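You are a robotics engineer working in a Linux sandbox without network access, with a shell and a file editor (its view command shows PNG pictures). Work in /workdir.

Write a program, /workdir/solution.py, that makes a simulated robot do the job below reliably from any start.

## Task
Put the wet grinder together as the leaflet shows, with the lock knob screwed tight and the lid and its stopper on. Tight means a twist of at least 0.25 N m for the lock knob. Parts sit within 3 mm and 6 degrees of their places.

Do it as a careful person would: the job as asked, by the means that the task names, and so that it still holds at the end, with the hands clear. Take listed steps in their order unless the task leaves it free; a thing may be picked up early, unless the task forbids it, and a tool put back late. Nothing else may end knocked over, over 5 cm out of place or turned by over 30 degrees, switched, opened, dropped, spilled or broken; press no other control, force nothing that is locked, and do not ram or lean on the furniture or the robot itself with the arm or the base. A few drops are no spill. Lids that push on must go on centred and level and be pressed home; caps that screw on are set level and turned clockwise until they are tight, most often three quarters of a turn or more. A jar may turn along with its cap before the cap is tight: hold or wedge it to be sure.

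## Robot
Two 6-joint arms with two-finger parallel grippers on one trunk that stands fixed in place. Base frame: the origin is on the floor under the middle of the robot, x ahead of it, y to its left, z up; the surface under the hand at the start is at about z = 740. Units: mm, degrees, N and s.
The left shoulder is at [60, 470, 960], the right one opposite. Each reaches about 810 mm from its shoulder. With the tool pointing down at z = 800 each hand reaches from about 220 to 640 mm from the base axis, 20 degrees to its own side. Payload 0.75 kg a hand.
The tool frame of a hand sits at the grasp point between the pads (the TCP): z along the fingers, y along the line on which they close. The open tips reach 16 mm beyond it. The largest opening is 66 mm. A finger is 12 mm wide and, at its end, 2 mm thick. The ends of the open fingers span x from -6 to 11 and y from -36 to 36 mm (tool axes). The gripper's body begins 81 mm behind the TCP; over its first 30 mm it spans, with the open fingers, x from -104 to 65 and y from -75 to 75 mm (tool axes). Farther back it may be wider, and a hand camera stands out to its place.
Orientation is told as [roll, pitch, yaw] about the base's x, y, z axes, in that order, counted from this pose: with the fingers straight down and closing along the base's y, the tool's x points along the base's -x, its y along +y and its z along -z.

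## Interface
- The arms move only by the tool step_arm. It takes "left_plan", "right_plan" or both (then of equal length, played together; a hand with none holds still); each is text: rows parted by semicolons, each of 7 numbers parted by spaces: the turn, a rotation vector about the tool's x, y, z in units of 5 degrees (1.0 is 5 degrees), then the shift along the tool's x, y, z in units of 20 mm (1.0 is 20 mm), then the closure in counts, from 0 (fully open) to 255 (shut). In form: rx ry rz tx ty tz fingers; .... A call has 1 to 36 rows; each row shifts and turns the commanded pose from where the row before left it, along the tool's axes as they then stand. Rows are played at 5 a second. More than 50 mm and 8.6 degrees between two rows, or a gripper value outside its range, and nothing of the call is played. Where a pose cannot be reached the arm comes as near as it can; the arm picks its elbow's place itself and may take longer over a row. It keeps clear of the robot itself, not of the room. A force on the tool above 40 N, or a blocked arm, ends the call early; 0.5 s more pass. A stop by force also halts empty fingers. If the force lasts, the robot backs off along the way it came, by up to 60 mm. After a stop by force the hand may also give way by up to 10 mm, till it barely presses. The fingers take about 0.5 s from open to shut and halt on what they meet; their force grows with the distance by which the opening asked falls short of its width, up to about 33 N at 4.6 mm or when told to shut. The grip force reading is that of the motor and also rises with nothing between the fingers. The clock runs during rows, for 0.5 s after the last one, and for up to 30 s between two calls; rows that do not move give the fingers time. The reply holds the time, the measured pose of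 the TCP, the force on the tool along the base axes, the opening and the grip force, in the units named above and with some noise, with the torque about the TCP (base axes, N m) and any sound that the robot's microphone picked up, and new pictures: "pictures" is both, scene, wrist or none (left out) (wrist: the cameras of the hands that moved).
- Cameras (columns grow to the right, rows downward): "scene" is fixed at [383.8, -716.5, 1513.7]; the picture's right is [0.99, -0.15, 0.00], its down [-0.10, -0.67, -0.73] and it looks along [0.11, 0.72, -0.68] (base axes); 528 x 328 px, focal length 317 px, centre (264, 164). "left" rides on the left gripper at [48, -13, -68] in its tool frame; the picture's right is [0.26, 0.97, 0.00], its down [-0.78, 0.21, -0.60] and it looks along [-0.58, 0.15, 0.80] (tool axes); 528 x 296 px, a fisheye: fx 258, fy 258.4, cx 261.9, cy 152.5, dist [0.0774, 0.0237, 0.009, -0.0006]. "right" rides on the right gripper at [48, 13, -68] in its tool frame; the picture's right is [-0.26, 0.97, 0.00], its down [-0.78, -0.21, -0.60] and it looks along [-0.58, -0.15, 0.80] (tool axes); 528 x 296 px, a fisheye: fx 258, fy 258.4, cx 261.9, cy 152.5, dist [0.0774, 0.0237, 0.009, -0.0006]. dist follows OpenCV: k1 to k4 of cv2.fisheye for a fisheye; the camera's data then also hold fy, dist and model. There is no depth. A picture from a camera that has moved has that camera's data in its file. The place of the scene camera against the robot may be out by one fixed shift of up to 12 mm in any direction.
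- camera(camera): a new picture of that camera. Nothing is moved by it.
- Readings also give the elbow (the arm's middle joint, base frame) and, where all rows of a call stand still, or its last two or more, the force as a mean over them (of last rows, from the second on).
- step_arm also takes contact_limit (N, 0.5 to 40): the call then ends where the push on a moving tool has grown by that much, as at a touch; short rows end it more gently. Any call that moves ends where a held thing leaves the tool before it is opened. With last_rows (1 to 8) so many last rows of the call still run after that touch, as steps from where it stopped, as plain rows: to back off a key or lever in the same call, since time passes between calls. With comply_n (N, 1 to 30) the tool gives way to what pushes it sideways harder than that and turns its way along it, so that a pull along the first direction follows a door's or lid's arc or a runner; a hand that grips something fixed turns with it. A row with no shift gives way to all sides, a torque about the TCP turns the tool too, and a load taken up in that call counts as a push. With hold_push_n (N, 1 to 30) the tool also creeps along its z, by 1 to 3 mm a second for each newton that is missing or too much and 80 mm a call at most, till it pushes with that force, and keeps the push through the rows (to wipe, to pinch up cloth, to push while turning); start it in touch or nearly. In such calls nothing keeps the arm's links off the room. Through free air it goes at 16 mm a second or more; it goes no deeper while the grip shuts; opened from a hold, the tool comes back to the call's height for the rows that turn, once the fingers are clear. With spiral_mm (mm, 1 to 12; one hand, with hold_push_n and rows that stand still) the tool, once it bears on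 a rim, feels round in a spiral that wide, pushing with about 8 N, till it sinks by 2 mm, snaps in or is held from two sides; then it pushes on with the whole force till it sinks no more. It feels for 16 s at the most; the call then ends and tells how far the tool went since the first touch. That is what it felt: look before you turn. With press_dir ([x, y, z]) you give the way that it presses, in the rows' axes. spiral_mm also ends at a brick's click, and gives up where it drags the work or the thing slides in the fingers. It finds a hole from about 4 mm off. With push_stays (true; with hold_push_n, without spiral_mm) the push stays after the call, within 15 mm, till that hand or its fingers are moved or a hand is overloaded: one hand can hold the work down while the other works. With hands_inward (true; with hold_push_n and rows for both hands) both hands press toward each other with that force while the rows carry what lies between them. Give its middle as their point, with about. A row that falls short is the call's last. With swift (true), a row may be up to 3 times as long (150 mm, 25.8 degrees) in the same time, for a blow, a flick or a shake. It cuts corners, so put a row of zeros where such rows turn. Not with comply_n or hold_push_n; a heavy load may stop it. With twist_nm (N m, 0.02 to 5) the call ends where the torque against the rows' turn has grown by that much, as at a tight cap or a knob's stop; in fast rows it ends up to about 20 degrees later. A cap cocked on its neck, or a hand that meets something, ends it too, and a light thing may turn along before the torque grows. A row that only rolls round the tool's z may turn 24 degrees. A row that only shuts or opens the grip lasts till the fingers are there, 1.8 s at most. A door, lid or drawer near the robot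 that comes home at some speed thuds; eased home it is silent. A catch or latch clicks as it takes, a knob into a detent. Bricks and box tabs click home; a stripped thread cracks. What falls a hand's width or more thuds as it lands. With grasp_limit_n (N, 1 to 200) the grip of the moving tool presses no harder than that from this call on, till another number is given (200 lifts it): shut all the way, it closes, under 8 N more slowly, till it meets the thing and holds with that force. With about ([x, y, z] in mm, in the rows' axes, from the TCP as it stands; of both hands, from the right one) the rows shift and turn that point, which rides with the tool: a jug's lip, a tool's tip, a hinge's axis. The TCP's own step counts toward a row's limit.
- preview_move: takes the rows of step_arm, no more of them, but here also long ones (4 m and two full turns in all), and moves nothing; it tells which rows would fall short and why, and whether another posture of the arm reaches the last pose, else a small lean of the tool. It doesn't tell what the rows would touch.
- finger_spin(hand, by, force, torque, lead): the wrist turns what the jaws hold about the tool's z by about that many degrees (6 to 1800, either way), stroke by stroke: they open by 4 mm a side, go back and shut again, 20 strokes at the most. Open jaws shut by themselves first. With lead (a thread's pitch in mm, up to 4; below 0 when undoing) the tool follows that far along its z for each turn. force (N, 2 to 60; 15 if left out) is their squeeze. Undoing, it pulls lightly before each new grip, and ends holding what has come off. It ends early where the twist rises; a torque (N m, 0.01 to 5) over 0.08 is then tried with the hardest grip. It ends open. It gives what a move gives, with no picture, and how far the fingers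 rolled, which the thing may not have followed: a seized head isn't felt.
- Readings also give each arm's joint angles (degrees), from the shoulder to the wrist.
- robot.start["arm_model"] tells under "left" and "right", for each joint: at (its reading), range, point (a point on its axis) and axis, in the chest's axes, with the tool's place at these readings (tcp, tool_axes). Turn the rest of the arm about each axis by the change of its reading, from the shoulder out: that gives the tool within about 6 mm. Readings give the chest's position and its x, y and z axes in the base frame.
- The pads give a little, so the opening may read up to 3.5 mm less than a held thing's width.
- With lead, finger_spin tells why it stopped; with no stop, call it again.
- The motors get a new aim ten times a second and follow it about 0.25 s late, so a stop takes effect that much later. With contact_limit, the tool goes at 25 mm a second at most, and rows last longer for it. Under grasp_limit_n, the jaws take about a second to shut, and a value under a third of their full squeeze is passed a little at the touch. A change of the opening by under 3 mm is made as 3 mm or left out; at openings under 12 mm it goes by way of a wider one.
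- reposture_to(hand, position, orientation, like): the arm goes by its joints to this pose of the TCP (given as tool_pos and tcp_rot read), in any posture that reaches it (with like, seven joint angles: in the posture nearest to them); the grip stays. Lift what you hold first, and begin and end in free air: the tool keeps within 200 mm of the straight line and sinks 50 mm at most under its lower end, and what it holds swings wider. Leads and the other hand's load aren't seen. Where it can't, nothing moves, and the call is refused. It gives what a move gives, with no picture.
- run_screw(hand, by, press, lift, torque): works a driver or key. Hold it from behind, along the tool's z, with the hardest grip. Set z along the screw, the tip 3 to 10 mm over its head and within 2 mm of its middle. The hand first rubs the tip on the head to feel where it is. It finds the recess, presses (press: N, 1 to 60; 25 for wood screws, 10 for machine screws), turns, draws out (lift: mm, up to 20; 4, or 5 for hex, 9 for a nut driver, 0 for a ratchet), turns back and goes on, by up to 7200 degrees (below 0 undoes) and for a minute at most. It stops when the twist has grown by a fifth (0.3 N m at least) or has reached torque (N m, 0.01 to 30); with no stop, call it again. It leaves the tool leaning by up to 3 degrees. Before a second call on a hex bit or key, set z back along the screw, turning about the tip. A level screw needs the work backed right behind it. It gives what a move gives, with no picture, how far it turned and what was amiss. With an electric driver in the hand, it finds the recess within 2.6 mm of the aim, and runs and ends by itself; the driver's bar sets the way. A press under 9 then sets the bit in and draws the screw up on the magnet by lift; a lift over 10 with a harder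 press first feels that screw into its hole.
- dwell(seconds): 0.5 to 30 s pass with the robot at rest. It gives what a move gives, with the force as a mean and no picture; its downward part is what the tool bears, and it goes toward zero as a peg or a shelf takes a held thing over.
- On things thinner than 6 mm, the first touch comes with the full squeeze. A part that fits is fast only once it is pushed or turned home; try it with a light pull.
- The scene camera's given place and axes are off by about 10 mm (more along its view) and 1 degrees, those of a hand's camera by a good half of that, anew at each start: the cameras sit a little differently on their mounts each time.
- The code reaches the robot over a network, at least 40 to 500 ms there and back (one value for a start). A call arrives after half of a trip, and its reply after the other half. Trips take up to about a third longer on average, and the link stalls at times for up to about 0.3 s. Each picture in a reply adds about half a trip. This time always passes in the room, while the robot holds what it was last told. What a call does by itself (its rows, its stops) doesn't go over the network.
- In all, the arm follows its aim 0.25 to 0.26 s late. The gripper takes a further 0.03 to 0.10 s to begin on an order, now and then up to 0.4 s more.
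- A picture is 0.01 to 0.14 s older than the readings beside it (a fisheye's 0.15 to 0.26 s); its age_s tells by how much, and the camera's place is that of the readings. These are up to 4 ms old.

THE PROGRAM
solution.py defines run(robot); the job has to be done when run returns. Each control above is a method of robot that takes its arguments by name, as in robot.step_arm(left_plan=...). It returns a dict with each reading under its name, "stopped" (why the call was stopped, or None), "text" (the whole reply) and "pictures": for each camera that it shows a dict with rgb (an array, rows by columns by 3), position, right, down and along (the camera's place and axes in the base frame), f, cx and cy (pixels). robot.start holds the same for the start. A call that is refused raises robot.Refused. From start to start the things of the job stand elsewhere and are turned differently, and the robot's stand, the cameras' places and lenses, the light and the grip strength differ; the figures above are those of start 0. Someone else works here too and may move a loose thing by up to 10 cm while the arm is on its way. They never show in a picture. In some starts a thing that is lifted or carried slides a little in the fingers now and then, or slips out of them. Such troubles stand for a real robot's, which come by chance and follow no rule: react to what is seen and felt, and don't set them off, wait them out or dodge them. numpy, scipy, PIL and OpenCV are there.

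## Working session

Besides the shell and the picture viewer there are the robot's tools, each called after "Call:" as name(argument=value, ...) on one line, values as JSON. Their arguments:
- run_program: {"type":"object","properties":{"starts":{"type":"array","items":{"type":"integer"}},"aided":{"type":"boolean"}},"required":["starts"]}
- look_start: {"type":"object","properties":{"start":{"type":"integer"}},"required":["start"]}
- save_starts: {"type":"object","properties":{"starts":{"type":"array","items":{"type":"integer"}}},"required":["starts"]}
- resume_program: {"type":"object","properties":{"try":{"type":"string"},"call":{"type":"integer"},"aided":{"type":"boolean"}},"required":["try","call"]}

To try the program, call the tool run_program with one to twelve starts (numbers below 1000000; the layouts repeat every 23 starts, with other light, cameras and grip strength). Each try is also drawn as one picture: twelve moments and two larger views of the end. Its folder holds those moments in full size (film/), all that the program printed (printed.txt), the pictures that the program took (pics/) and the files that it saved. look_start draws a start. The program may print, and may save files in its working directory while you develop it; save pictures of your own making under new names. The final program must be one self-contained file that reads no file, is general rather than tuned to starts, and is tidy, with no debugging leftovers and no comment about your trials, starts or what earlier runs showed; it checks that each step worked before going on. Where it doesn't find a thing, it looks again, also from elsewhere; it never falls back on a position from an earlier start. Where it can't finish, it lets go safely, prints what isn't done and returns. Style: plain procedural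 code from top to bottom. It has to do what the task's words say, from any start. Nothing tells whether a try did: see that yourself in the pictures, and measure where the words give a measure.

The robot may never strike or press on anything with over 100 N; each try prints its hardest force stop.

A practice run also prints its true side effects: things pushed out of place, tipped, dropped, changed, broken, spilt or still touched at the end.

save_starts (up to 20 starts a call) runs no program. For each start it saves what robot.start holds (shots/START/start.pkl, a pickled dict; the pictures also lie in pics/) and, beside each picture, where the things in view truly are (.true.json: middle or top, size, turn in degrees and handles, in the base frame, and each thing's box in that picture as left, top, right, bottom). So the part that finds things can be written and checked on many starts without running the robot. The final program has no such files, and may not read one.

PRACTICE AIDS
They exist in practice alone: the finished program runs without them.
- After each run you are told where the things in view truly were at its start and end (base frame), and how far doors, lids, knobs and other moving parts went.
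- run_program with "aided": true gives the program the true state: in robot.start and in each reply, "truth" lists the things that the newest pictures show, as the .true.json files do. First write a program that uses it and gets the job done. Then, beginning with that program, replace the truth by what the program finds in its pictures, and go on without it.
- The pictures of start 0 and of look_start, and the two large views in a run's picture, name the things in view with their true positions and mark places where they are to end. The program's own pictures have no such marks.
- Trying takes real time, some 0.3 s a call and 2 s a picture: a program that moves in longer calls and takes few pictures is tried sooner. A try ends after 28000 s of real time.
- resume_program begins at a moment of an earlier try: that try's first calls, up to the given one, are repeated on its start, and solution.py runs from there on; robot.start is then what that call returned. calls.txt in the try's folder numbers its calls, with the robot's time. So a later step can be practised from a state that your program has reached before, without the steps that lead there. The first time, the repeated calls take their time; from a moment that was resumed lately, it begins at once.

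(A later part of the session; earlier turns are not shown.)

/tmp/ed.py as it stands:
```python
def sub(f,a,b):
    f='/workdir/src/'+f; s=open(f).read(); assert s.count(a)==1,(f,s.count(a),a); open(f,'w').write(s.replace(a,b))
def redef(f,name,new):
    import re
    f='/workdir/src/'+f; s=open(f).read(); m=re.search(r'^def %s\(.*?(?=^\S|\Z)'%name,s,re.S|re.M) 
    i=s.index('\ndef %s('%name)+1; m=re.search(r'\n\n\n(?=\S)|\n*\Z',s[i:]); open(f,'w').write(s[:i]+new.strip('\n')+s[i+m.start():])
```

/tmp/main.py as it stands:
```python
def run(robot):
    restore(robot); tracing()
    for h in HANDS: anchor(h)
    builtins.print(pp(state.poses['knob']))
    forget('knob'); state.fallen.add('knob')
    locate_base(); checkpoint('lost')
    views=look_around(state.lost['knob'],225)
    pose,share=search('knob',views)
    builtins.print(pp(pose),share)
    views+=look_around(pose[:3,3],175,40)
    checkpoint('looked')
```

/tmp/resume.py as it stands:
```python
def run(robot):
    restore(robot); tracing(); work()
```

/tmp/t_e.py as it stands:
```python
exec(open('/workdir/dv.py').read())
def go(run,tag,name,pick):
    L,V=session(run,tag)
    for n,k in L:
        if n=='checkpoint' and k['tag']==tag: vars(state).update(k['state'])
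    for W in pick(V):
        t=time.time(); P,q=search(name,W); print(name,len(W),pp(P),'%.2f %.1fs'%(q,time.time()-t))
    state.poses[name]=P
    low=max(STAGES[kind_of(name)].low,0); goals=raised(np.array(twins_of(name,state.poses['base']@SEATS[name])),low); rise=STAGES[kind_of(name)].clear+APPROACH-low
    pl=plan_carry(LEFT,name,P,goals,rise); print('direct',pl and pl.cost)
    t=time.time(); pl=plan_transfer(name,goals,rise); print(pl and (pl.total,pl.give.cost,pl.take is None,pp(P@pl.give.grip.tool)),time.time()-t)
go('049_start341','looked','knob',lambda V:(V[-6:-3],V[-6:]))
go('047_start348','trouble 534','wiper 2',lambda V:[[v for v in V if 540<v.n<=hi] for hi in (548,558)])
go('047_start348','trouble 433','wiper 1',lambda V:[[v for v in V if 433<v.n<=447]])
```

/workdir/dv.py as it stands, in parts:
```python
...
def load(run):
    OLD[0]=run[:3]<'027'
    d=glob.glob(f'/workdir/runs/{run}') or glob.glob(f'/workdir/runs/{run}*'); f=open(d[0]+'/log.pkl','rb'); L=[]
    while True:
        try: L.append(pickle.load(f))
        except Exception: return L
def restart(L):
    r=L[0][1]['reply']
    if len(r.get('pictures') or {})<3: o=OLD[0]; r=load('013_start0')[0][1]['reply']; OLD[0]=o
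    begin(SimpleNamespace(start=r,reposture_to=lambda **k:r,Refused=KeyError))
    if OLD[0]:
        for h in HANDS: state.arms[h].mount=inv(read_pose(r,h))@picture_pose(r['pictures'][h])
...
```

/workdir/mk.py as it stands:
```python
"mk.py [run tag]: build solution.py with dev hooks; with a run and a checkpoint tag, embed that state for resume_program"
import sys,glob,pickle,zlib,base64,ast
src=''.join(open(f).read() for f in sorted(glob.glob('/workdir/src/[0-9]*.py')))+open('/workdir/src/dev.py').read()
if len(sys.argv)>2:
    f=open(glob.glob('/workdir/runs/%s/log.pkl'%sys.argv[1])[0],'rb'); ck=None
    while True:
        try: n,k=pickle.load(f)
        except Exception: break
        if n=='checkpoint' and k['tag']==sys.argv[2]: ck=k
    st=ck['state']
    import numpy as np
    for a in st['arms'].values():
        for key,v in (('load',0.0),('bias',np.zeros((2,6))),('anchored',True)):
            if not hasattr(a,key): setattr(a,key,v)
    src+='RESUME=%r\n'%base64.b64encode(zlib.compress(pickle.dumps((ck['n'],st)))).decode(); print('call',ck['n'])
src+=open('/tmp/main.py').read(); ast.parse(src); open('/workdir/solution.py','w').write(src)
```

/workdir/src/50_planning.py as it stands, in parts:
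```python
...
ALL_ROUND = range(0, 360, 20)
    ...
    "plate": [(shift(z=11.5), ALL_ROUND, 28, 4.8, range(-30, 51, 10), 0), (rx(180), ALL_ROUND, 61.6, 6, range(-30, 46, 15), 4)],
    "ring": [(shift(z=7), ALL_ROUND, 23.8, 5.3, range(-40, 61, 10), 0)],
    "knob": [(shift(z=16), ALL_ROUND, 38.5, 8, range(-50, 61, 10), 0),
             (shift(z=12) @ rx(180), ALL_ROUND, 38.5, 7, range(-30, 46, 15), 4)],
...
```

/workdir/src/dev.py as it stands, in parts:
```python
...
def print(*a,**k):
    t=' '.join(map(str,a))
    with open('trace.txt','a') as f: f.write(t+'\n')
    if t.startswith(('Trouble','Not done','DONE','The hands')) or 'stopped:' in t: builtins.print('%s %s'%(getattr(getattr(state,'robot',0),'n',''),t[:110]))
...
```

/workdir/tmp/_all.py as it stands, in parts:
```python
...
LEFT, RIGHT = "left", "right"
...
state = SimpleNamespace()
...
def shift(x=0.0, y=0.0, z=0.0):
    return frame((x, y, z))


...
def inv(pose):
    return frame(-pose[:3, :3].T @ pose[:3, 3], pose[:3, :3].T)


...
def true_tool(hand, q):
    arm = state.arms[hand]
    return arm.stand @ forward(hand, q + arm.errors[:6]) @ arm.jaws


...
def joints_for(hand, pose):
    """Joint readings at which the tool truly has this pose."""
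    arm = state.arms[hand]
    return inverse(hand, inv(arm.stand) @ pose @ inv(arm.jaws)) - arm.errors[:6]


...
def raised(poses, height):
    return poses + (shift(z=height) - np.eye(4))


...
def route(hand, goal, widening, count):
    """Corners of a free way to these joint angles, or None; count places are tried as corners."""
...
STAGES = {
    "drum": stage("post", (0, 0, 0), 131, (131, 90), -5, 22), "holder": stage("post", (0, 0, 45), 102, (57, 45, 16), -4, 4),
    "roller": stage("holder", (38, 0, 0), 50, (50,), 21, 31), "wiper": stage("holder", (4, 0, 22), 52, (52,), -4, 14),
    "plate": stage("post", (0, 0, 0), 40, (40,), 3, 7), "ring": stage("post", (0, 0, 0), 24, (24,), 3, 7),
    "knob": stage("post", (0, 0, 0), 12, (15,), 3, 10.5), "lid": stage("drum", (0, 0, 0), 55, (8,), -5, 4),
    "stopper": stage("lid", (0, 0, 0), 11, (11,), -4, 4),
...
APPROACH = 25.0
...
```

```bash
cd /workdir; ls -la tmp/ck_*; top -bn1 | head -12; cat /tmp/bash_jobs.1000/6d3ee43d439b/stdout
```

```text
-rw-r--r-- 1 agent agent 6239 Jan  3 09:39 tmp/ck_341.pkl
-rw-r--r-- 1 agent agent 6232 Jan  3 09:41 tmp/ck_346.pkl
-rw-r--r-- 1 agent agent 6229 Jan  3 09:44 tmp/ck_347.pkl
top - 09:50:52 up  1:58,  0 users,  load average: 1.00, 0.94, 0.59
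Tasks: 83 total, 2 running, 81 sleep, 0 d-sleep, 0 stopped, 0 zombie
%Cpu(s): 51.2 us,  2.4 sy,  0.0 ni, 46.3 id,  0.0 wa,  0.0 hi,  0.0 si,  0.0 st 
MiB Mem :   3984.7 total,   3354.2 free,    655.4 used,    198.5 buff/cache     
MiB Swap:      0.0 total,      0.0 free,      0.0 used.   3329.3 avail Mem 

  PID USER      PR  NI    VIRT    RES    SHR S  %CPU  %MEM     TIME+ COMMAND
 4156 agent     20   0  705880 397148  51944 R  99.1   9.7  11:51.54 python3.13
 2899 root      20   0   19064  13412   5560 S   5.0   0.3   0:45.23 python3.13
    1 root      10 -10   65268  12996   9976 S   0.0   0.3   0:32.39 process_a+
    2 root      20   0       0      0      0 S   0.0   0.0   0:00.00 kthreadd
    3 root      20   0       0      0      0 S   0.0   0.0   0:00.00 pool_work+
```

```bash
cd /workdir; kill -- -$(cat /tmp/bash_jobs.1000/6d3ee43d439b/pid); export OMP_NUM_THREADS=1; (timeout 280 python3 /tmp/t_fall2.py knob,ring 4 341 346 > /tmp/o1.txt 2>&1 &) ; sleep 5; cat > /tmp/e1.py <<'EOF'
exec(open('/tmp/ed.py').read())
sub('50_planning.py','''    "ring": [(shift(z=7), ALL_ROUND, 23.8, 5.3, range(-40, 61, 10), 0)],
    "knob": [(shift(z=16), ALL_ROUND, 38.5, 8, range(-50, 61, 10), 0),''','''    "ring": [(shift(z=7), ALL_ROUND, 23.8, 5.3, range(-40, 61, 10), 0)],
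    "knob": [(shift(z=16), ALL_ROUND, 38.5, 8, (-110, -80, *range(-50, 61, 10), 85, 110), 0),''')
EOF
python3 /tmp/e1.py; sed -i '/^go(.047/d' /tmp/t_e.py; timeout 100 python3 /tmp/t_e.py;  timeout 280 python3 /tmp/t_fall2.py knob 4 341 346; cat /tmp/o1.txt
```

```text
knob 3 [300.9  -21.7  757.62  89.2   88.75] 0.46 5.3s
knob 6 [300.92 -21.54 758.03  90.22  89.43] 0.41 9.9s
direct None
(np.float64(21.129558438119204), np.float64(14.366478664921672), False, array([315.28, -21.93, 763.95, 178.66, 158.66])) 4.881846904754639
('knob', 0) 0/8 none, 0 handover, 4s 
('knob', 1) 0/8 none, 0 handover, 3s 
('knob', 2) 1/8 none, 4 handover, 9s (278,2 y163 g37 h0)
('knob', 3) 3/8 none, 5 handover, 23s (312,-79 y-87 g68 h5) (572,-415 y-13 g49 h5) (591,-399 y126 g46 h5)
('ring', 0) 1/8 none, 0 handover, 3s (782,-324 y92 g12 h0)
('ring', 1) 6/8 none, 0 handover, 3s (289,-21 y-159 g65 h0) (739,-215 y-115 g46 h0) (785,-269 y20 g13 h0) (743,-308 y-25 g50 h0) (278,2 y163 g42 h0) (733,-252 y-94 g58 h1)
('knob', 0) 0/8 none, 0 handover, 4s 
('knob', 1) 0/8 none, 0 handover, 3s 
('knob', 2) 4/8 none, 0 handover, 3s (297,-67 y79 g79 h0) (308,-16 y-131 g49 h0) (637,-381 y7 g67 h0) (264,-55 y177 g75 h0)
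('knob', 3) 4/8 none, 4 handover, 19s (533,-460 y54 g99 h5) (525,-361 y137 g99 h5) (513,-418 y178 g46 h5) (568,-393 y-1 g32 h5)
```

```bash
cd /workdir; export OMP_NUM_THREADS=1; cat > /tmp/t_f.py <<'EOF'
exec(open('/workdir/dv.py').read())
for s in (341,346,347,348,349,350,351,352):
    L=load('047_start%d'%s); restart(L)
    for tag in ('drum held','lid held'):
        c=[k for n,k in L if n=='checkpoint' and k['tag']==tag]
        if not c: continue
        pickle.dump(c[0]['state'],open('/workdir/tmp/ck_%d_%s.pkl'%(s,tag.split()[0]),'wb'))
        vars(state).update(c[0]['state']); name,g=state.held[LEFT]
        goal=raised(state.poses['base']@state.seat,STAGES[name].clear+APPROACH)@inv(g)
        for w,cn in ((0.08,90),(0.01,90),(0.01,400)):
            r=route(LEFT,joints_for(LEFT,goal),w,cn)
            if r: break
        print(s,name,w,cn,'lid',state.poses.get('lid',np.eye(4))[:2,3].round(),r and [list(map(int,(true_tool(LEFT,q)@g)[:3,3])) for q in r],flush=True)
    del L
EOF
(python3 /tmp/t_f.py > /tmp/o2.txt 2>&1 &); cp /tmp/resume.py /tmp/main.py; python3 mk.py 049_start341 looked; tail -2 runs/049_start341/calls.txt; head -2 runs/049_start341/calls.txt; tail -1 runs/047_start352/calls.txt
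```

```text
call 933
939 1499.4 s step_arm
940 1500.5 s step_arm
1 1.2 s reposture_to
2 2.1 s reposture_to
1064 1675.7 s step_arm
```

```bash
cd /workdir; ls; ls runs | tail -20; wc -l src/*.py; cat /tmp/o2.txt | head -80
```

```text
build.sh
cal.py
dv.py
errfit.py
final.sh
geo.py
kba.py
keep
lg.sh
lib0.py
mk.py
pics
runs
sfm.py
shots
solution.py
src
start0
t_cal.py
tmp
tools.py
046_start336
046_start337
046_start338
046_start339
046_start340
046_start341
046_start342
046_start343
046_start344
046_start345
047_start341
047_start346
047_start347
047_start348
047_start349
047_start350
047_start351
047_start352
048_start352
049_start341
   183 src/10_kinematics.py
   277 src/20_motion.py
   206 src/25_shapes.py
    63 src/30_camera.py
   138 src/35_calibration.py
   176 src/40_fitting.py
   180 src/45_finding.py
   288 src/50_planning.py
   135 src/55_travel.py
   129 src/60_survey.py
   220 src/65_handling.py
   153 src/70_fitting_parts.py
   197 src/80_job.py
    69 src/dev.py
  2414 total
341 drum 0.08 90 lid [647. 416.] [[371, 419, 794], [428, 412, 866], [461, 362, 985], [463, 266, 1071], [448, 144, 1033]]
346 drum 0.08 90 lid [632. 382.] [[396, 412, 797], [407, 412, 844], [439, 329, 936], [468, 257, 1063], [434, 135, 1033]]
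346 lid 0.08 90 lid [0. 0.] [[632, 382, 796], [620, 333, 966], [414, 154, 1113], [434, 135, 1045]]
347 drum 0.08 90 lid [591. 384.] [[314, 417, 796], [363, 387, 849], [416, 289, 1011], [442, 249, 1058], [410, 115, 1033]]
347 lid 0.08 90 lid [0. 0.] [[589, 385, 794], [560, 318, 1008], [448, 175, 1060], [410, 115, 1045]]
348 drum 0.08 90 lid [647. 400.] [[388, 508, 797], [469, 435, 955], [474, 260, 1040], [455, 157, 1033]]
348 lid 0.08 90 lid [0. 0.] [[647, 400, 798], [581, 400, 987], [440, 208, 1083], [455, 157, 1045]]
349 drum 0.08 90 lid [647. 486.] [[370, 507, 795], [452, 402, 961], [449, 211, 1069], [455, 152, 1033]]
349 lid 0.08 90 lid [0. 0.] [[647, 487, 797], [529, 331, 1034], [497, 208, 1057], [455, 152, 1045]]
350 drum 0.08 90 lid [678. 541.] [[386, 414, 796], [386, 442, 892], [473, 350, 982], [477, 280, 1066], [455, 170, 1033]]
350 lid 0.08 90 lid [0. 0.] [[678, 541, 797], [612, 363, 981], [513, 248, 1070], [455, 170, 1045]]
351 drum 0.08 90 lid [626. 465.] [[321, 373, 800], [319, 383, 828], [321, 373, 870], [413, 266, 1012], [443, 241, 1058], [425, 128, 1033]]
```

Call:
resume_program(try="049_start341", call=940)

```text
start 341: the program ran to its end; ended at 2014 s after 323 calls; force stops 0; side effects: none; picture: runs/050_start341/film.png
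truly, at the start (base frame, mm): grinder base middle [494.0, 112.0, 875.0], turned -89.0 degrees; grinder drum middle [375.0, 420.0, 795.0], turned 114.0 degrees; roller holder middle [680.0, -144.0, 771.0], turned 70.0 degrees; stone roller middle [419.0, -137.0, 782.0], turned -90.0 degrees; batter wiper middle [390.0, -368.0, 785.0], turned -90.0 degrees; stone roller middle [419.0, -242.0, 782.0], turned -90.0 degrees; batter wiper middle [450.0, -368.0, 785.0], turned -90.0 degrees; pressure plate middle [575.0, -240.0, 756.0], turned 90.0 degrees; buffer ring middle [713.0, -270.0, 746.0], turned 163.0 degrees; grinder lid middle [644.0, 421.0, 792.0], turned 89.0 degrees; lid stopper middle [496.0, -164.0, 763.0], turned 65.0 degrees; lock knob middle [540.0, -390.0, 760.0], turned 40.0 degrees; draining board middle [490.0, -260.0, 751.0], turned -90.0 degrees
truly, at the end (base frame, mm): grinder base middle [435.0, 149.0, 875.0], turned -95.0 degrees; grinder drum middle [437.0, 149.0, 925.0], turned 110.0 degrees; roller holder middle [437.0, 149.0, 938.0], turned 85.0 degrees; stone roller middle [440.0, 200.0, 928.0], turned 86.0 degrees; batter wiper middle [380.0, 154.0, 931.0], turned 176.0 degrees; stone roller middle [434.0, 98.0, 927.0], turned -92.0 degrees; batter wiper middle [495.0, 143.0, 931.0], turned -4.0 degrees; pressure plate middle [436.0, 149.0, 977.0], turned 156.0 degrees; grinder lid middle [437.0, 149.0, 1010.0], turned 54.0 degrees; lid stopper middle [436.0, 149.0, 1059.0], turned 111.0 degrees; lock knob middle [437.0, 149.0, 1009.0], turned 164.0 degrees; draining board middle [522.0, 423.0, 744.0], turned -91.0 degrees; draining board middle [490.0, -260.0, 751.0], turned -90.0 degrees; lunch carrier leaflet middle [-40.0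, 691.0, 1113.0], turned 0.0 degrees
1087    [1087] stopped: stopped in row 6 (left hand): the torque grew by the amount asked; the commanded pose is no
1256 DONE
```

View /workdir/runs/050_start341/film.png

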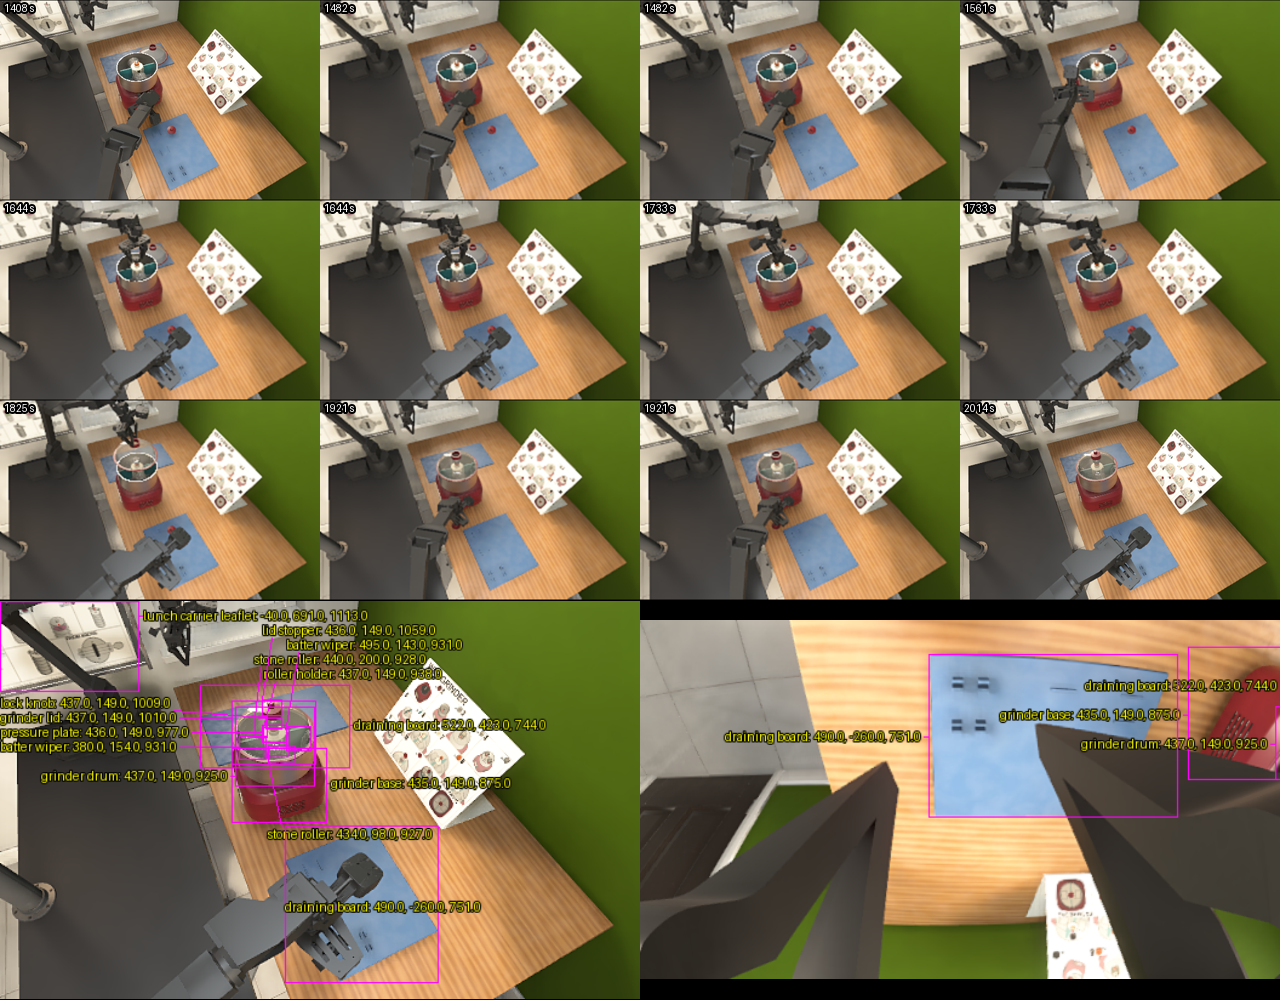

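```bash
cd /workdir; cat runs/050_start341/trace.txt | cut -c1-220 | head -120; cat final.sh
```

```text
   [943] fit board in find_again by rrr: 0.24 d [0.3 0.5 0.  0.  0.  0. ]
   [943] search knob [301.1 -21.6 757.5  87.6  88.3] 0.48
   [947] fit knob in confirm by r: 0.42 d [-0.8  0.6  1.5  3.7 -2.6 -0.4]
   [949] fit knob in confirm by r: 0.52 d [ 0.1  0.1 -0.4  5.4  2.8  2.9]
   [959] close_on right knob opening 36.6
   [961] fit knob in fitted by r: 0.42 d [ 1.  -0.  -0.5  1.1  4.2  0.9]
== knob fetch 961: call 961 t 1556 cpu 9 wall 83
   [964] fit knob in fitted by r: 0.36 d [ 0.5 -0.1  0.4 -0.8  1.5  0.8]
   [968] fit knob in hand_over by l: 0.47 d [ 2.  -0.3  1.8  0.4  0.3  0.2]
   [970] fit knob in hand_over by l: 0.49 d [-0.1 -0.3  0.3  0.6  0.3  0.4]
   [973] close_on left knob opening 37.7
   [979] fit knob in fitted by l: 0.53 d [ 0.3  0.1  0.  -0.6 -0.6 -0.5]
== knob held: call 981 t 1588 cpu 9 wall 116
   [995] fit knob in fitted by l: 0.44 d [-0.   0.1  0.2 -1.  -0.4 -0.5]
   [995] fit knob in fitted by rrl: 0.33 d [-0.2  0.1  0.4 -0.3 -0.7 -0.1]
   [995] fit knob in fitted by rrl: 0.35 d [-0.4  0.2  0.7 -1.  -2.8 -0.4]
   [995] fit knob in misplacement by r: 0.45 d [-1.   0.  -1.6  0.  -0.  -0. ]
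   [995] fit post in misplacement by r: 0.48 d [-0.3  0.3  0.6 -0.  -0.  -0. ]
   [995] fit knob in misplacement by r: 0.40 d [-0.2  2.  -0.7 -0.   0.   0. ]
   [995] fit post in misplacement by r: 0.45 d [ 0.1  0.9  0.8 -0.   0.   0. ]
   [995] fit knob in misplacement by l: 0.44 d [-0.1 -0.1  0.3  0.   0.   0. ]
   [995] fit post in misplacement by l: 0.00 d [0. 0. 0. 0. 0. 0.]
   [995] misplacement [ 0.05  1.1  -2.14]
== knob lined up: call 995 t 1611 cpu 12 wall 141
   [995] descend short 0.0 push -2.5
   [1002] descend short 0.0 push -1.3
   [1009] descend short 3.3 push -0.1
   [1013] roll_wrist None q6 -139 push 3.7 torque 0.09
   [1018] fit knob in regrip_knob by l: 0.42 d [ 1.  -0.1  0.6  0.  -0.   1.9]
   [1021] close_on left knob opening 37.4
   [1023] roll_wrist None q6 -139 push -3.4 torque 0.14
   [1028] fit knob in regrip_knob by l: 0.42 d [-0.2 -0.3  0.1 -0.   0.  -2.1]
   [1031] close_on left knob opening 36.6
   [1033] roll_wrist None q6 -140 push 4.7 torque 0.12
   [1038] fit knob in regrip_knob by l: 0.43 d [ 0.3  0.1  0.1 -0.   0.   0.8]
   [1041] close_on left knob opening 37.4
   [1043] roll_wrist None q6 -140 push 2.2 torque 0.11
   [1048] fit knob in regrip_knob by l: 0.42 d [-0.1  0.1 -0.1 -0.  -0.   1. ]
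   [1050] close_on left knob opening 37.4
   [1052] roll_wrist None q6 -139 push -3.0 torque 0.15
   [1057] fit knob in regrip_knob by l: 0.43 d [ 0.1 -0.3 -0.  -0.   0.  -1. ]
   [1060] close_on left knob opening 36.3
   [1061] roll_wrist None q6 -140 push 2.0 torque 0.12
   [1066] fit knob in regrip_knob by l: 0.42 d [-0.1  0.1  0.1 -0.  -0.  -0.1]
   [1070] close_on left knob opening 37.4
   [1071] roll_wrist None q6 -139 push -2.9 torque 0.13
   [1076] fit knob in regrip_knob by l: 0.42 d [-0.  -0.2  0.1 -0.  -0.   1.4]
   [1078] close_on left knob opening 37.4
   [1079] roll_wrist None q6 -140 push 0.4 torque 0.12
   [1084] fit knob in regrip_knob by l: 0.42 d [ 0.1  0.  -0.3 -0.  -0.   0.2]
   [1086] close_on left knob opening 36.6
   [1087] stopped: stopped in row 6 (left hand): the torque grew by the amount asked; the commanded pose is now the measured one
   [1088] roll_wrist stopped in row 6 (left hand): the torque grew by the amount asked; the commanded pose is now the measured one q6 97 push -3.1 torque 0.02
   [1089] tighten True torque 0.66
== knob on: call 1093 t 1793 cpu 13 wall 518
   [1097] fit lid in confirm by l: 0.77 d [-0.5 -0.2  0.4  0.  -0.2  0. ]
   [1099] fit lid in confirm by l: 0.74 d [-0.3 -0.1  0.2  0.  -0.2  0. ]
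   [1109] close_on left lid opening 48.1
   [1111] fit lid in fitted by l: 0.49 d [-1.1  0.2 -0.1 -0.1 -0.6  0. ]
== lid held: call 1111 t 1816 cpu 13 wall 533
   [1123] fit lid in fitted by l: 0.54 d [-0.2  0.1  0.2  0.  -0.   0. ]
   [1123] fit lid in fitted by rrl: 0.30 d [-1.   0.8  1.  -1.4 -1.4  0.5]
   [1123] fit lid in fitted by rrl: 0.31 d [ 1.6 -1.2  3.2  1.1 -0.2 -0.2]
   [1123] fit lid in misplacement by r: 0.41 d [ 0.3 -0.3  0.9  0.  -0.   0. ]
   [1123] fit drum in misplacement by r: 0.64 d [-0.2 -0.2 -0.9  0.  -0.   0. ]
   [1123] fit lid in misplacement by r: 0.46 d [ 0.4  1.6 -0.5  0.  -0.  -0. ]
   [1123] fit drum in misplacement by r: 0.62 d [-0.2  0.  -0.5  0.  -0.   0. ]
   [1123] fit lid in misplacement by l: 0.52 d [ 1.5 -0.   3.2  0.  -0.  -0. ]
   [1123] fit drum in misplacement by l: 0.00 d [0. 0. 0. 0. 0. 0.]
   [1123] misplacement [0.41 1.36 0.47]
== lid lined up: call 1123 t 1843 cpu 18 wall 561
   [1136] descend short 0.0 push 0.0
   [1148] descend short 0.0 push -0.9
   [1155] descend short 3.2 push 1.6
   [1166] fit lid in check_seat by l: 0.82 d [ 1.9 -0.7 -3.4  0.2  0.3 -0.1]
== lid on: call 1166 t 1886 cpu 18 wall 646
   [1172] fit stopper in confirm by r: 0.56 d [ 0.2  0.6 -0.4  0.   0.1  0. ]
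   [1174] fit stopper in confirm by r: 0.55 d [ 0.   0.1 -0.  -0.   0.   0. ]
   [1184] close_on right stopper opening 16.3
   [1186] fit stopper in fitted by r: 0.54 d [-1.2 -0.3  0.5  0.1 -0.6 -0.1]
== stopper fetch 1186: call 1186 t 1914 cpu 21 wall 666
   [1189] fit stopper in fitted by r: 0.39 d [ 0.1 -0.1 -0.3  0.4 -0.5  0. ]
== stopper fetch 1199: call 1199 t 1930 cpu 21 wall 678
   [1205] fit stopper in confirm by l: 0.47 d [ 0.9 -1.3 -0.2  0.   0.1 -0. ]
   [1207] fit stopper in confirm by l: 0.37 d [ 0.6 -1.2 -0.4  0.1  0.1  0. ]
   [1217] close_on left stopper opening 16.6
   [1219] fit stopper in fitted by l: 0.28 d [-0.2  0.2 -0.7  0.1  3.1 -0. ]
== stopper held: call 1219 t 1959 cpu 22 wall 696
   [1232] fit stopper in fitted by l: 0.49 d [ 1.  -0.  -0.3 -0.1 -3.5  0.1]
   [1232] fit stopper in fitted by rrl: 0.32 d [-0.1  0.1  0.5 -0.3 -0.3  0.1]
   [1232] fit stopper in fitted by rrl: 0.33 d [ 0.9  0.1  0.3 -0.6 -3.8  0.2]
   [1232] fit stopper in misplacement by r: 0.22 d [-1.1 -0.  -0.6  0.   0.   0. ]
   [1232] fit lid in misplacement by r: 0.30 d [ 0.1 -0.8 -0.8  0.   0.  -0. ]
   [1232] fit stopper in misplacement by r: 0.26 d [ 0.1 -0.  -0.3  0.  -0.   0. ]
   [1232] fit lid in misplacement by r: 0.23 d [ 0.3  1.   0.2 -0.   0.  -0. ]
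   [1232] fit stopper in misplacement by l: 0.48 d [-0.3 -0.   0.5 -0.   0.  -0. ]
   [1232] fit lid in misplacement by l: 0.61 d [ 2.1 -1.   0.9  0.   0.   0. ]
   [1232] misplacement [-1.56  0.77 -0.23]
== stopper lined up: call 1232 t 1983 cpu 25 wall 722
   [1233] descend short 0.0 push -9.3
   [1238] descend short 0.0 push -5.2
   [1241] descend short 3.9 push 7.7
   [1252] fit stopper in check_seat by l: 0.54 d [ 0.1 -1.4 -4.   0.2  0.8  0. ]
== stopper on: call 1252 t 2006 cpu 25 wall 766
DONE
cat /workdir/src/[0-9]*.py > /workdir/solution.py
```

```bash
cd /workdir; sh final.sh; cat src/10_kinematics.py src/20_motion.py
```

```text
"""Assembles the wet grinder with both arms. Units are mm, degrees and N; poses are 4 x 4 matrices."""
from itertools import product
from types import SimpleNamespace

import cv2
import numpy as np
from scipy.sparse.csgraph import dijkstra
from scipy.spatial import ConvexHull
from scipy.spatial.transform import Rotation

cv2.setNumThreads(1)

LEFT, RIGHT = "left", "right"
HANDS = (LEFT, RIGHT)
TABLE = 740.0
MAT = 748.0
UP = np.array([0.0, 0.0, 1.0])

state = SimpleNamespace()


class Trouble(Exception):
    """A step did not work out."""


# ---------------------------------------------------------------- geometry

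def norm(v):
    return np.linalg.norm(v, axis=-1)


def unit(v):
    v = np.asarray(v, float)
    return v / (norm(v)[..., None] + 1e-12)


def wrap(angle, period=360.0):
    return (angle + period / 2) % period - period / 2


def frame(position=(0, 0, 0), rotation=np.eye(3)):
    pose = np.eye(4)
    pose[:3, :3], pose[:3, 3] = rotation, position
    return pose


def shift(x=0.0, y=0.0, z=0.0):
    return frame((x, y, z))


def axis_turn(axis, degrees):
    c, s = np.cos(np.radians(degrees)), np.sin(np.radians(degrees))
    i, j = (axis + 1) % 3, (axis + 2) % 3
    pose = np.eye(4)
    pose[i, i], pose[i, j], pose[j, i], pose[j, j] = c, -s, s, c
    return pose


def rx(degrees):
    return axis_turn(0, degrees)


def ry(degrees):
    return axis_turn(1, degrees)


def rz(degrees):
    return axis_turn(2, degrees)


def twist(v):
    """Pose from a shift (mm) and a rotation vector (degrees)."""
    return frame(v[:3], cv2.Rodrigues(np.radians(np.asarray(v[3:6], float)))[0])


def untwist(pose):
    return np.r_[pose[:3, 3], np.degrees(Rotation.from_matrix(pose[:3, :3]).as_rotvec())]


def inv(pose):
    return frame(-pose[:3, :3].T @ pose[:3, 3], pose[:3, :3].T)


def apply(pose, points):
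    return np.asarray(points, float) @ pose[:3, :3].T + pose[:3, 3]


def blend(a, b, share):
    return a @ twist(untwist(inv(a) @ b) * share)


def heading(v):
    return np.degrees(np.arctan2(v[1], v[0]))


def angle(a, b):
    return np.degrees(np.arccos(np.clip(unit(a) @ unit(b), -1, 1)))


def pointing(position, azimuth, lean, spin=0.0):
    """Tool pose that leans from straight down toward an azimuth; spin 0 has the camera underneath."""
    return frame(position) @ rz(azimuth) @ ry(180 - lean) @ rz(spin)


# ---------------------------------------------------------------- arm model

SHOULDER = {LEFT: np.array([60.0, 470.0, 960.0]), RIGHT: np.array([60.0, -470.0, 960.0])}
SENSE = {LEFT: -1.0, RIGHT: 1.0}
UPPER_ARM, FOREARM, HAND_LENGTH = (59.5, 0.0, 300.0), 300.0, 199.7
LOWEST = np.array([-170.0, -95.0, 19.0, -170.0, 10.0, -171.0])
HIGHEST = np.array([170.0, 69.5, 160.0, 170.0, 123.0, 171.0])


def links(hand, q):
    """Frames of the upper arm, the forearm and the tool at the joint angles q."""
    s = SENSE[hand]
    upper = frame(SHOULDER[hand]) @ rz(s * q[0]) @ ry(q[1])
    fore = upper @ frame(UPPER_ARM) @ ry(q[2]) @ rz(s * q[3])
    tool = fore @ shift(z=FOREARM) @ ry(q[4]) @ rz(s * q[5]) @ shift(z=HAND_LENGTH)
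    return upper, fore, tool


def forward(hand, q):
    return links(hand, q)[2]


def inverse(hand, pose, flip=False):
    """Elbow-up joint angles for a tool pose or an array of them; out of reach the arm is stretched toward it."""
    s = SENSE[hand]
    x, y, z = np.moveaxis(pose[..., :3, 3] - pose[..., :3, 2] * HAND_LENGTH - SHOULDER[hand], -1, 0)
    upper, crank = np.hypot(UPPER_ARM[0], UPPER_ARM[2]), np.arctan2(UPPER_ARM[0], UPPER_ARM[2])
    bend = np.arccos(np.clip((x * x + y * y + z * z - upper ** 2 - FOREARM ** 2) / (2 * upper * FOREARM), -1, 1))
    pitch = np.arctan2(np.hypot(x, y), z) - np.arctan2(FOREARM * np.sin(bend), upper + FOREARM * np.cos(bend))
    waist = np.arctan2(y, x)
    cos_w, sin_w, cos_p, sin_p = (f(a)[..., None] for a in (waist, pitch + bend) for f in (np.cos, np.sin))
    ahead = cos_w * pose[..., 0, :3] + sin_w * pose[..., 1, :3]
    mx, my = cos_p * ahead - sin_p * pose[..., 2, :3], cos_w * pose[..., 1, :3] - sin_w * pose[..., 0, :3]
    mz = sin_p * ahead + cos_p * pose[..., 2, :3]
    side = -1 if flip else 1
    roll, spin = np.arctan2(side * my[..., 2], side * mx[..., 2]), np.arctan2(side * mz[..., 1], -side * mz[..., 0])
    return np.degrees(np.stack([s * waist, pitch - crank, bend + crank, s * roll, side * np.arccos(mz[..., 2].clip(-1, 1)), s * spin], -1))


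def slack(q):
    """Degrees left to the nearest joint limit; the stretched elbow and wrist count as limits."""
    return np.minimum(q - LOWEST, HIGHEST - q).min(-1)


def mounting(hand, errors):
    """Where the arm truly stands. errors: six joint offsets, the camera's and the stand's twist."""
    return frame(SHOULDER[hand]) @ twist(errors[12:18]) @ frame(-SHOULDER[hand])


def true_tool(hand, q):
    arm = state.arms[hand]
    return arm.stand @ forward(hand, q + arm.errors[:6]) @ arm.jaws


def true_camera(hand, q, errors=None):
    errors, given = state.arms[hand].errors if errors is None else errors, state.arms[hand].mount
    seat = frame(given[:3, 3] + errors[6:9], twist(errors[6:12])[:3, :3] @ given[:3, :3])
    return mounting(hand, errors) @ forward(hand, q + errors[:6]) @ seat


def lens(hand):
    """The hand camera's pose in the tool frame."""
    return inv(true_tool(hand, LOWEST)) @ true_camera(hand, LOWEST)


def joints_for(hand, pose):
    """Joint readings at which the tool truly has this pose."""
    arm = state.arms[hand]
    return inverse(hand, inv(arm.stand) @ pose @ inv(arm.jaws)) - arm.errors[:6]


def tool_pose(hand):
    return true_tool(hand, state.arms[hand].q)


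def bearing(hand, position):
    return heading(np.asarray(position)[:2] - SHOULDER[hand][:2])


# ---------------------------------------------------------------- motion

OPEN, SHUT = 0, 255
FULL_OPENING = 66.0
SAG = np.array([(0, 0.19, 0.11, 0, 0.07, 0), (0, 0.15, 0.156, 0.6, 0.35, 0)])
FRICTION = np.array([(0.28, 0, 0.1, 0.12, 0.12, 0.25), (0, 0.085, 0.055, 0, 0, 0)])
COMPLIANCE = np.array([0.05, 0.014, 0.017, 0.05, 0.035, 0.3])
ARM_WEIGHT, LIFTING_LIMIT = 14.0, 200.0
JERK = np.array([0.11, 0.06, 0.06, 0.11, 0.09, 0.1])
JOINT_SETS = [np.flatnonzero([n >> j & 1 for j in range(6)]) for n in range(1, 64)]


def read_pose(reply, hand):
    turn = Rotation.from_euler("xyz", reply[hand + "_tcp_rot"], degrees=True).as_matrix()
    return frame(reply[hand + "_tool_pos"], turn @ np.diag([-1.0, 1.0, -1.0]))


def picture_pose(picture):
    u, _, v = np.linalg.svd(np.array([picture["right"], picture["down"], picture["along"]], float).T)
    return frame(picture["position"], u @ v)


def take_readings(reply):
    for hand, arm in state.arms.items():
        arm.q = inverse(hand, read_pose(reply, hand), reply[hand + "_joint angles"][5] < 0)
        arm.opening = reply[hand + "_opening"]
        arm.force = np.array(reply[hand + "_ft_force"], float)
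        arm.torque = np.array(reply[hand + "_wrist_torque"], float)
    return reply


def begin(robot):
    state.robot, state.shapes = robot, make_shapes()
    state.arms, state.poses, state.held, state.lost, state.grips, state.mounted = {}, {}, {}, {}, {}, {}
    state.tried, state.lined_up, state.redone, state.doubted = [], [], [], []
    state.relayed, state.fallen, state.origins = set(), set(), {}
    state.random = np.random.default_rng(1)
    for hand in HANDS:
        mount = inv(read_pose(robot.start, hand)) @ picture_pose(robot.start["pictures"][hand])
        mount[:3, 3] = 48, 13 * SENSE[hand], -68
        state.arms[hand] = SimpleNamespace(errors=np.zeros(18), stand=np.eye(4), jaws=np.eye(4), mount=mount,
                                           grip=OPEN, tint=np.zeros(2), exposure=1.0, load=0.0, up=-UP, bias=np.zeros((2, 6)))
    take_readings(robot.start)
    for hand in HANDS:
        anchor(hand)


def anchor(hand):
    """Makes the arm's aim known again by sending it to where it is."""
    arm = state.arms[hand]
    arm.aim, arm.anchored = arm.q + band(hand, arm.q).mean(0), True
    pose = forward(hand, arm.aim)
    turn = Rotation.from_matrix(pose[:3, :3] @ np.diag([-1.0, 1.0, -1.0])).as_euler("xyz", degrees=True)
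    try:
        take_readings(state.robot.reposture_to(hand=hand, position=pose[:3, 3].tolist(), orientation=turn.tolist()))
    except state.robot.Refused:
        arm.aim, arm.anchored = arm.q.copy(), False


def steady(hand):
    """Anchors the arm, except under a load that it would sink with."""
    if not state.arms[hand].anchored or state.arms[hand].load < 10:
        anchor(hand)


def row_text(steps, grips):
    return "; ".join(" ".join("%.5f" % v for v in np.r_[s[3:] / 5, s[:3] / 20]) + " %d" % g
                     for s, g in zip(steps, grips))


def play(paths, **options):
    """Sends the arms' aims along equally long lists of joint angles, one row each."""
    count = len(next(iter(paths.values())))
    for first in range(0, count, 36):
        plans = {}
        for hand, path in paths.items():
            arm = state.arms[hand]
            poses = [forward(hand, q) for q in [arm.aim] + list(path[first:first + 36])]
            steps = [untwist(inv(a) @ b) for a, b in zip(poses, poses[1:])]
            plans[hand + "_plan"] = row_text(steps, [arm.grip] * len(steps))
            arm.aim = np.array(path[first:first + 36][-1])
        reply = take_readings(state.robot.step_arm(**plans, **options))
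        if reply["stopped"]:
            for hand in paths:
                state.arms[hand].aim, state.arms[hand].anchored = state.arms[hand].q.copy(), False
            break
    check_holds()
    return reply


def check_holds():
    """Fingers that have shut altogether have lost what they held."""
    for hand, (name, grasp) in state.held.items():
        if state.arms[hand].opening < 1.5:
            state.lost[name] = (tool_pose(hand) @ state.held.pop(hand)[1])[:3, 3]
            state.fallen.add(name)
            set_load(hand, 0.0)
            raise Trouble("the %s slipped out of the %s hand" % (name, hand))


def timed(hand, corners, pace=1.0):
    """Rows along a chain of joint angles, eased in and out, within the limits for one row."""
    dense = [corners[0]]
    for a, b in zip(corners, corners[1:]):
        dense += list(np.linspace(a, b, int(np.abs(b - a).max() / 4) + 2)[1:])
    dense = np.array(dense)
    poses = [forward(hand, q) for q in dense]
    steps = np.array([untwist(inv(a) @ b) for a, b in zip(poses, poses[1:])])
    cost = np.max([norm(steps[:, :3]) / 40, norm(steps[:, 3:]) / 7.5, np.abs(np.diff(dense, axis=0)).max(1) / 8], 0)
    along = np.r_[0, np.cumsum(cost / pace + 1e-6)]
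    count = int(np.ceil(along[-1] + 1.2 * min(1.0, along[-1] / 2)))
    speed = np.minimum(1.0, 0.4 * np.minimum(np.arange(count) + 1, count - np.arange(count)) + 0.1)
    marks = np.cumsum(speed) / speed.sum() * along[-1]
    return list(np.array([np.interp(marks, along, column) for column in dense.T]).T)


def band(hand, q):
    """A joint sticks while its aim leads it by something between these two bounds, set by weight and friction."""
    arm = state.arms[hand]
    lever, droop = jacobian(hand, q, (0, 0, -150))[2], arm.load * COMPLIANCE * jacobian(hand, q, (0, 0, 15))[2]
    friction = FRICTION[0] + FRICTION[1] * np.abs(lever) + 0.33 * np.abs(droop)
    return SAG[0] + SAG[1] * lever + droop + np.outer((-1, 1), friction) + arm.bias


def set_load(hand, weight):
    state.arms[hand].load, state.arms[hand].bias = weight, np.zeros((2, 6))


def follow(hand, path, **options):
    """Takes the arm along joint angles, aiming ahead of them by what weight and friction hold back."""
    arm = state.arms[hand]
    lead, aims = arm.aim - arm.q, []
    for before, q in zip([arm.q] + list(path), path):
        bounds = band(hand, q)
        lead = np.clip(np.clip(lead, *bounds) + 5 * (q - before), *bounds)
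        aims.append(q + lead)
    return play({hand: timed_again(hand, aims)}, **options)


def relax(hand):
    """Eases the aims to where the arm bears its load and presses on nothing."""
    arm = state.arms[hand]
    play({hand: timed_again(hand, np.linspace(arm.aim, arm.q + band(hand, arm.q).mean(0), 4)[1:])})


def timed_again(hand, aims):
    """Splits any row that has become too long."""
    rows, last = [], state.arms[hand].aim
    for q in aims:
        step = untwist(inv(forward(hand, last)) @ forward(hand, q))
        count = int(max(norm(step[:3]) / 47, norm(step[3:]) / 8.3)) + 1
        rows += list(np.linspace(last, q, count + 1)[1:])
        last = q
    return rows


def straight(hand, start, goal):
    """Joint angles along the tool's straight way between two poses."""
    step = untwist(inv(start) @ goal)
    count = int(max(norm(step[:3]) / 12, norm(step[3:]) / 5)) + 2
    return [joints_for(hand, blend(start, goal, share)) for share in np.linspace(0, 1, count)]


def glide(hand, goal, pace=0.5, **options):
    return follow(hand, timed(hand, straight(hand, tool_pose(hand), goal), pace), **options)


def jacobian(hand, q, point):
    """Shift of a point that rides with the tool, and the tool's turn, per degree of each joint."""
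    pose = true_tool(hand, q)
    moved = [true_tool(hand, q + step) for step in np.eye(6) * 0.01]
    return 100 * np.array([np.r_[apply(m, point) - apply(pose, point), untwist(m @ inv(pose))[3:]] for m in moved]).T


def offset(hand, goal, point):
    """The shift of a point that rides with the tool, and the turn, that are left to a goal."""
    pose = tool_pose(hand)
    return np.r_[apply(goal, point) - apply(pose, point), untwist(goal @ inv(pose))[3:]]


def can_lift(hand, q):
    """Whether the shoulder is strong enough to raise the load at this reach."""
    return -(ARM_WEIGHT + state.arms[hand].load) * jacobian(hand, q, (0, 0, 0))[2, 1] < LIFTING_LIMIT


def joint_step(slopes, miss, lifting):
    """The joint changes that best make up a miss, given that every joint that is moved jerks and may fall short."""
    sizes, best = norm(slopes.T), (np.inf, np.zeros(6))
    for joints in JOINT_SETS:
        change, part, doubt = np.zeros(6), slopes[:, joints], 0.1 * sizes
        change[joints] = np.linalg.solve(part.T @ part + np.diag(doubt[joints] ** 2), part.T @ miss)
        cost = np.sum((slopes @ change - miss) ** 2) + np.sum((doubt * change) ** 2) + np.sum((JERK * sizes)[joints] ** 2)
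        if cost < best[0] and (lifting or change[1] >= 0):
            best = cost, change
    return best[1]


def step_toward(hand, goal, point, tolerance):
    """One short step toward a goal; a joint that did not follow last time is pushed a little harder."""
    arm, scale = state.arms[hand], np.r_[tolerance, 0.8, 0.8, 0.8]
    before, levers, (low, high) = arm.q, jacobian(hand, arm.q, point), band(hand, arm.q)
    most = 0.3 + 4 * COMPLIANCE * norm(levers[:3].T)
    lead = np.clip(arm.aim - arm.q, low - most, high + most)
    lifting = can_lift(hand, arm.q)
    change = joint_step(levers / scale[:, None], offset(hand, goal, point) / scale, lifting)
    lead = np.where(change > 0, np.maximum(lead + 0.7 * change, high + change - 0.05), lead)
    lead = np.where(change < 0, np.minimum(lead + 0.7 * change, low + change + 0.05), lead)
    if change[0] == 0:
        lead[0] = 0
    if change[1] == 0 and not lifting:
        lead[1] = (low[1] + high[1]) / 2
    if play({hand: timed_again(hand, [arm.q + lead])})["stopped"]:
        relax(hand)
        raise Trouble("the %s arm met something" % hand)
    followed = np.array([change < 0, change > 0]) * ((arm.q - before) * np.sign(change) > np.maximum(0.15, 0.7 * np.abs(change)))
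    arm.bias = np.clip(arm.bias + 0.35 * followed * (arm.aim - arm.q - band(hand, arm.q)), -0.5, 0.5)


def settle(hand, goal, point=(0, 0, 0), tolerance=(0.6, 0.6, 1.5), tries=8):
    """Brings a point of the tool to its place."""
    for _ in range(tries):
        miss = offset(hand, goal, point) / np.r_[tolerance, 2.2, 2.2, 1.5]
        if max(norm(miss[:2]), np.abs(miss).max()) < 1:
            break
        step_toward(hand, goal, point, tolerance)


def push_of(hand):
    """How hard a sinking tool presses down, beyond its load and the joints' friction."""
    arm = state.arms[hand]
    return arm.force[2] + 0.9 * arm.load - 3.0


def descend(hand, goal, point=(0, 0, 0), step=4.0, push=3.5, tolerance=0.6, up=UP):
    """Lowers the tool straight to a goal in short steps; returns how far above it something holds it up, else 0."""
    height, stalls = -offset(hand, goal, point)[:3] @ up, 0
    while height > 0.4 * step:
        step_toward(hand, frame(up * max(height - step, 0)) @ goal, point, (tolerance, tolerance, 0.5 + 0.2 * step))
        before, height = height, -offset(hand, goal, point)[:3] @ up
        stalls = stalls + 1 if before - height < 0.3 * min(step, before) else 0
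        if stalls and push_of(hand) > push or stalls > 5:
            return height
    return 0.0


def hold_still(hand, rows=1, **options):
    return play({hand: [state.arms[hand].aim] * rows}, **options)


def set_grip(hand, closure, **options):
    state.arms[hand].grip = int(closure)
    return hold_still(hand, 3, **options)


def open_to(hand, opening):
    """Opens the fingers with the arm at ease; that may shift the arm's aim."""
    relax(hand)
    set_grip(hand, closure_for(opening))
    anchor(hand)


def press(hand, force):
    """Pushes straight down with about this force, by aiming each joint ahead by its share of it."""
    arm = state.arms[hand]
    for share in (0.4, 0.7, 1, 1, 1):
        levers = -jacobian(hand, arm.q, (0, 0, 0))[2]
        low, high = band(hand, arm.q)
        lead = (low + high) / 2 + (high - low) / 2 * np.clip(levers, -1, 1) + share * force * COMPLIANCE * levers
        if play({hand: timed_again(hand, np.linspace(arm.aim, arm.q + lead, 3)[1:])})["stopped"]:
            return anchor(hand)
    relax(hand)


def closure_for(opening):
    return int(np.clip(round(255 * (1 - opening / FULL_OPENING)), OPEN, SHUT))
```

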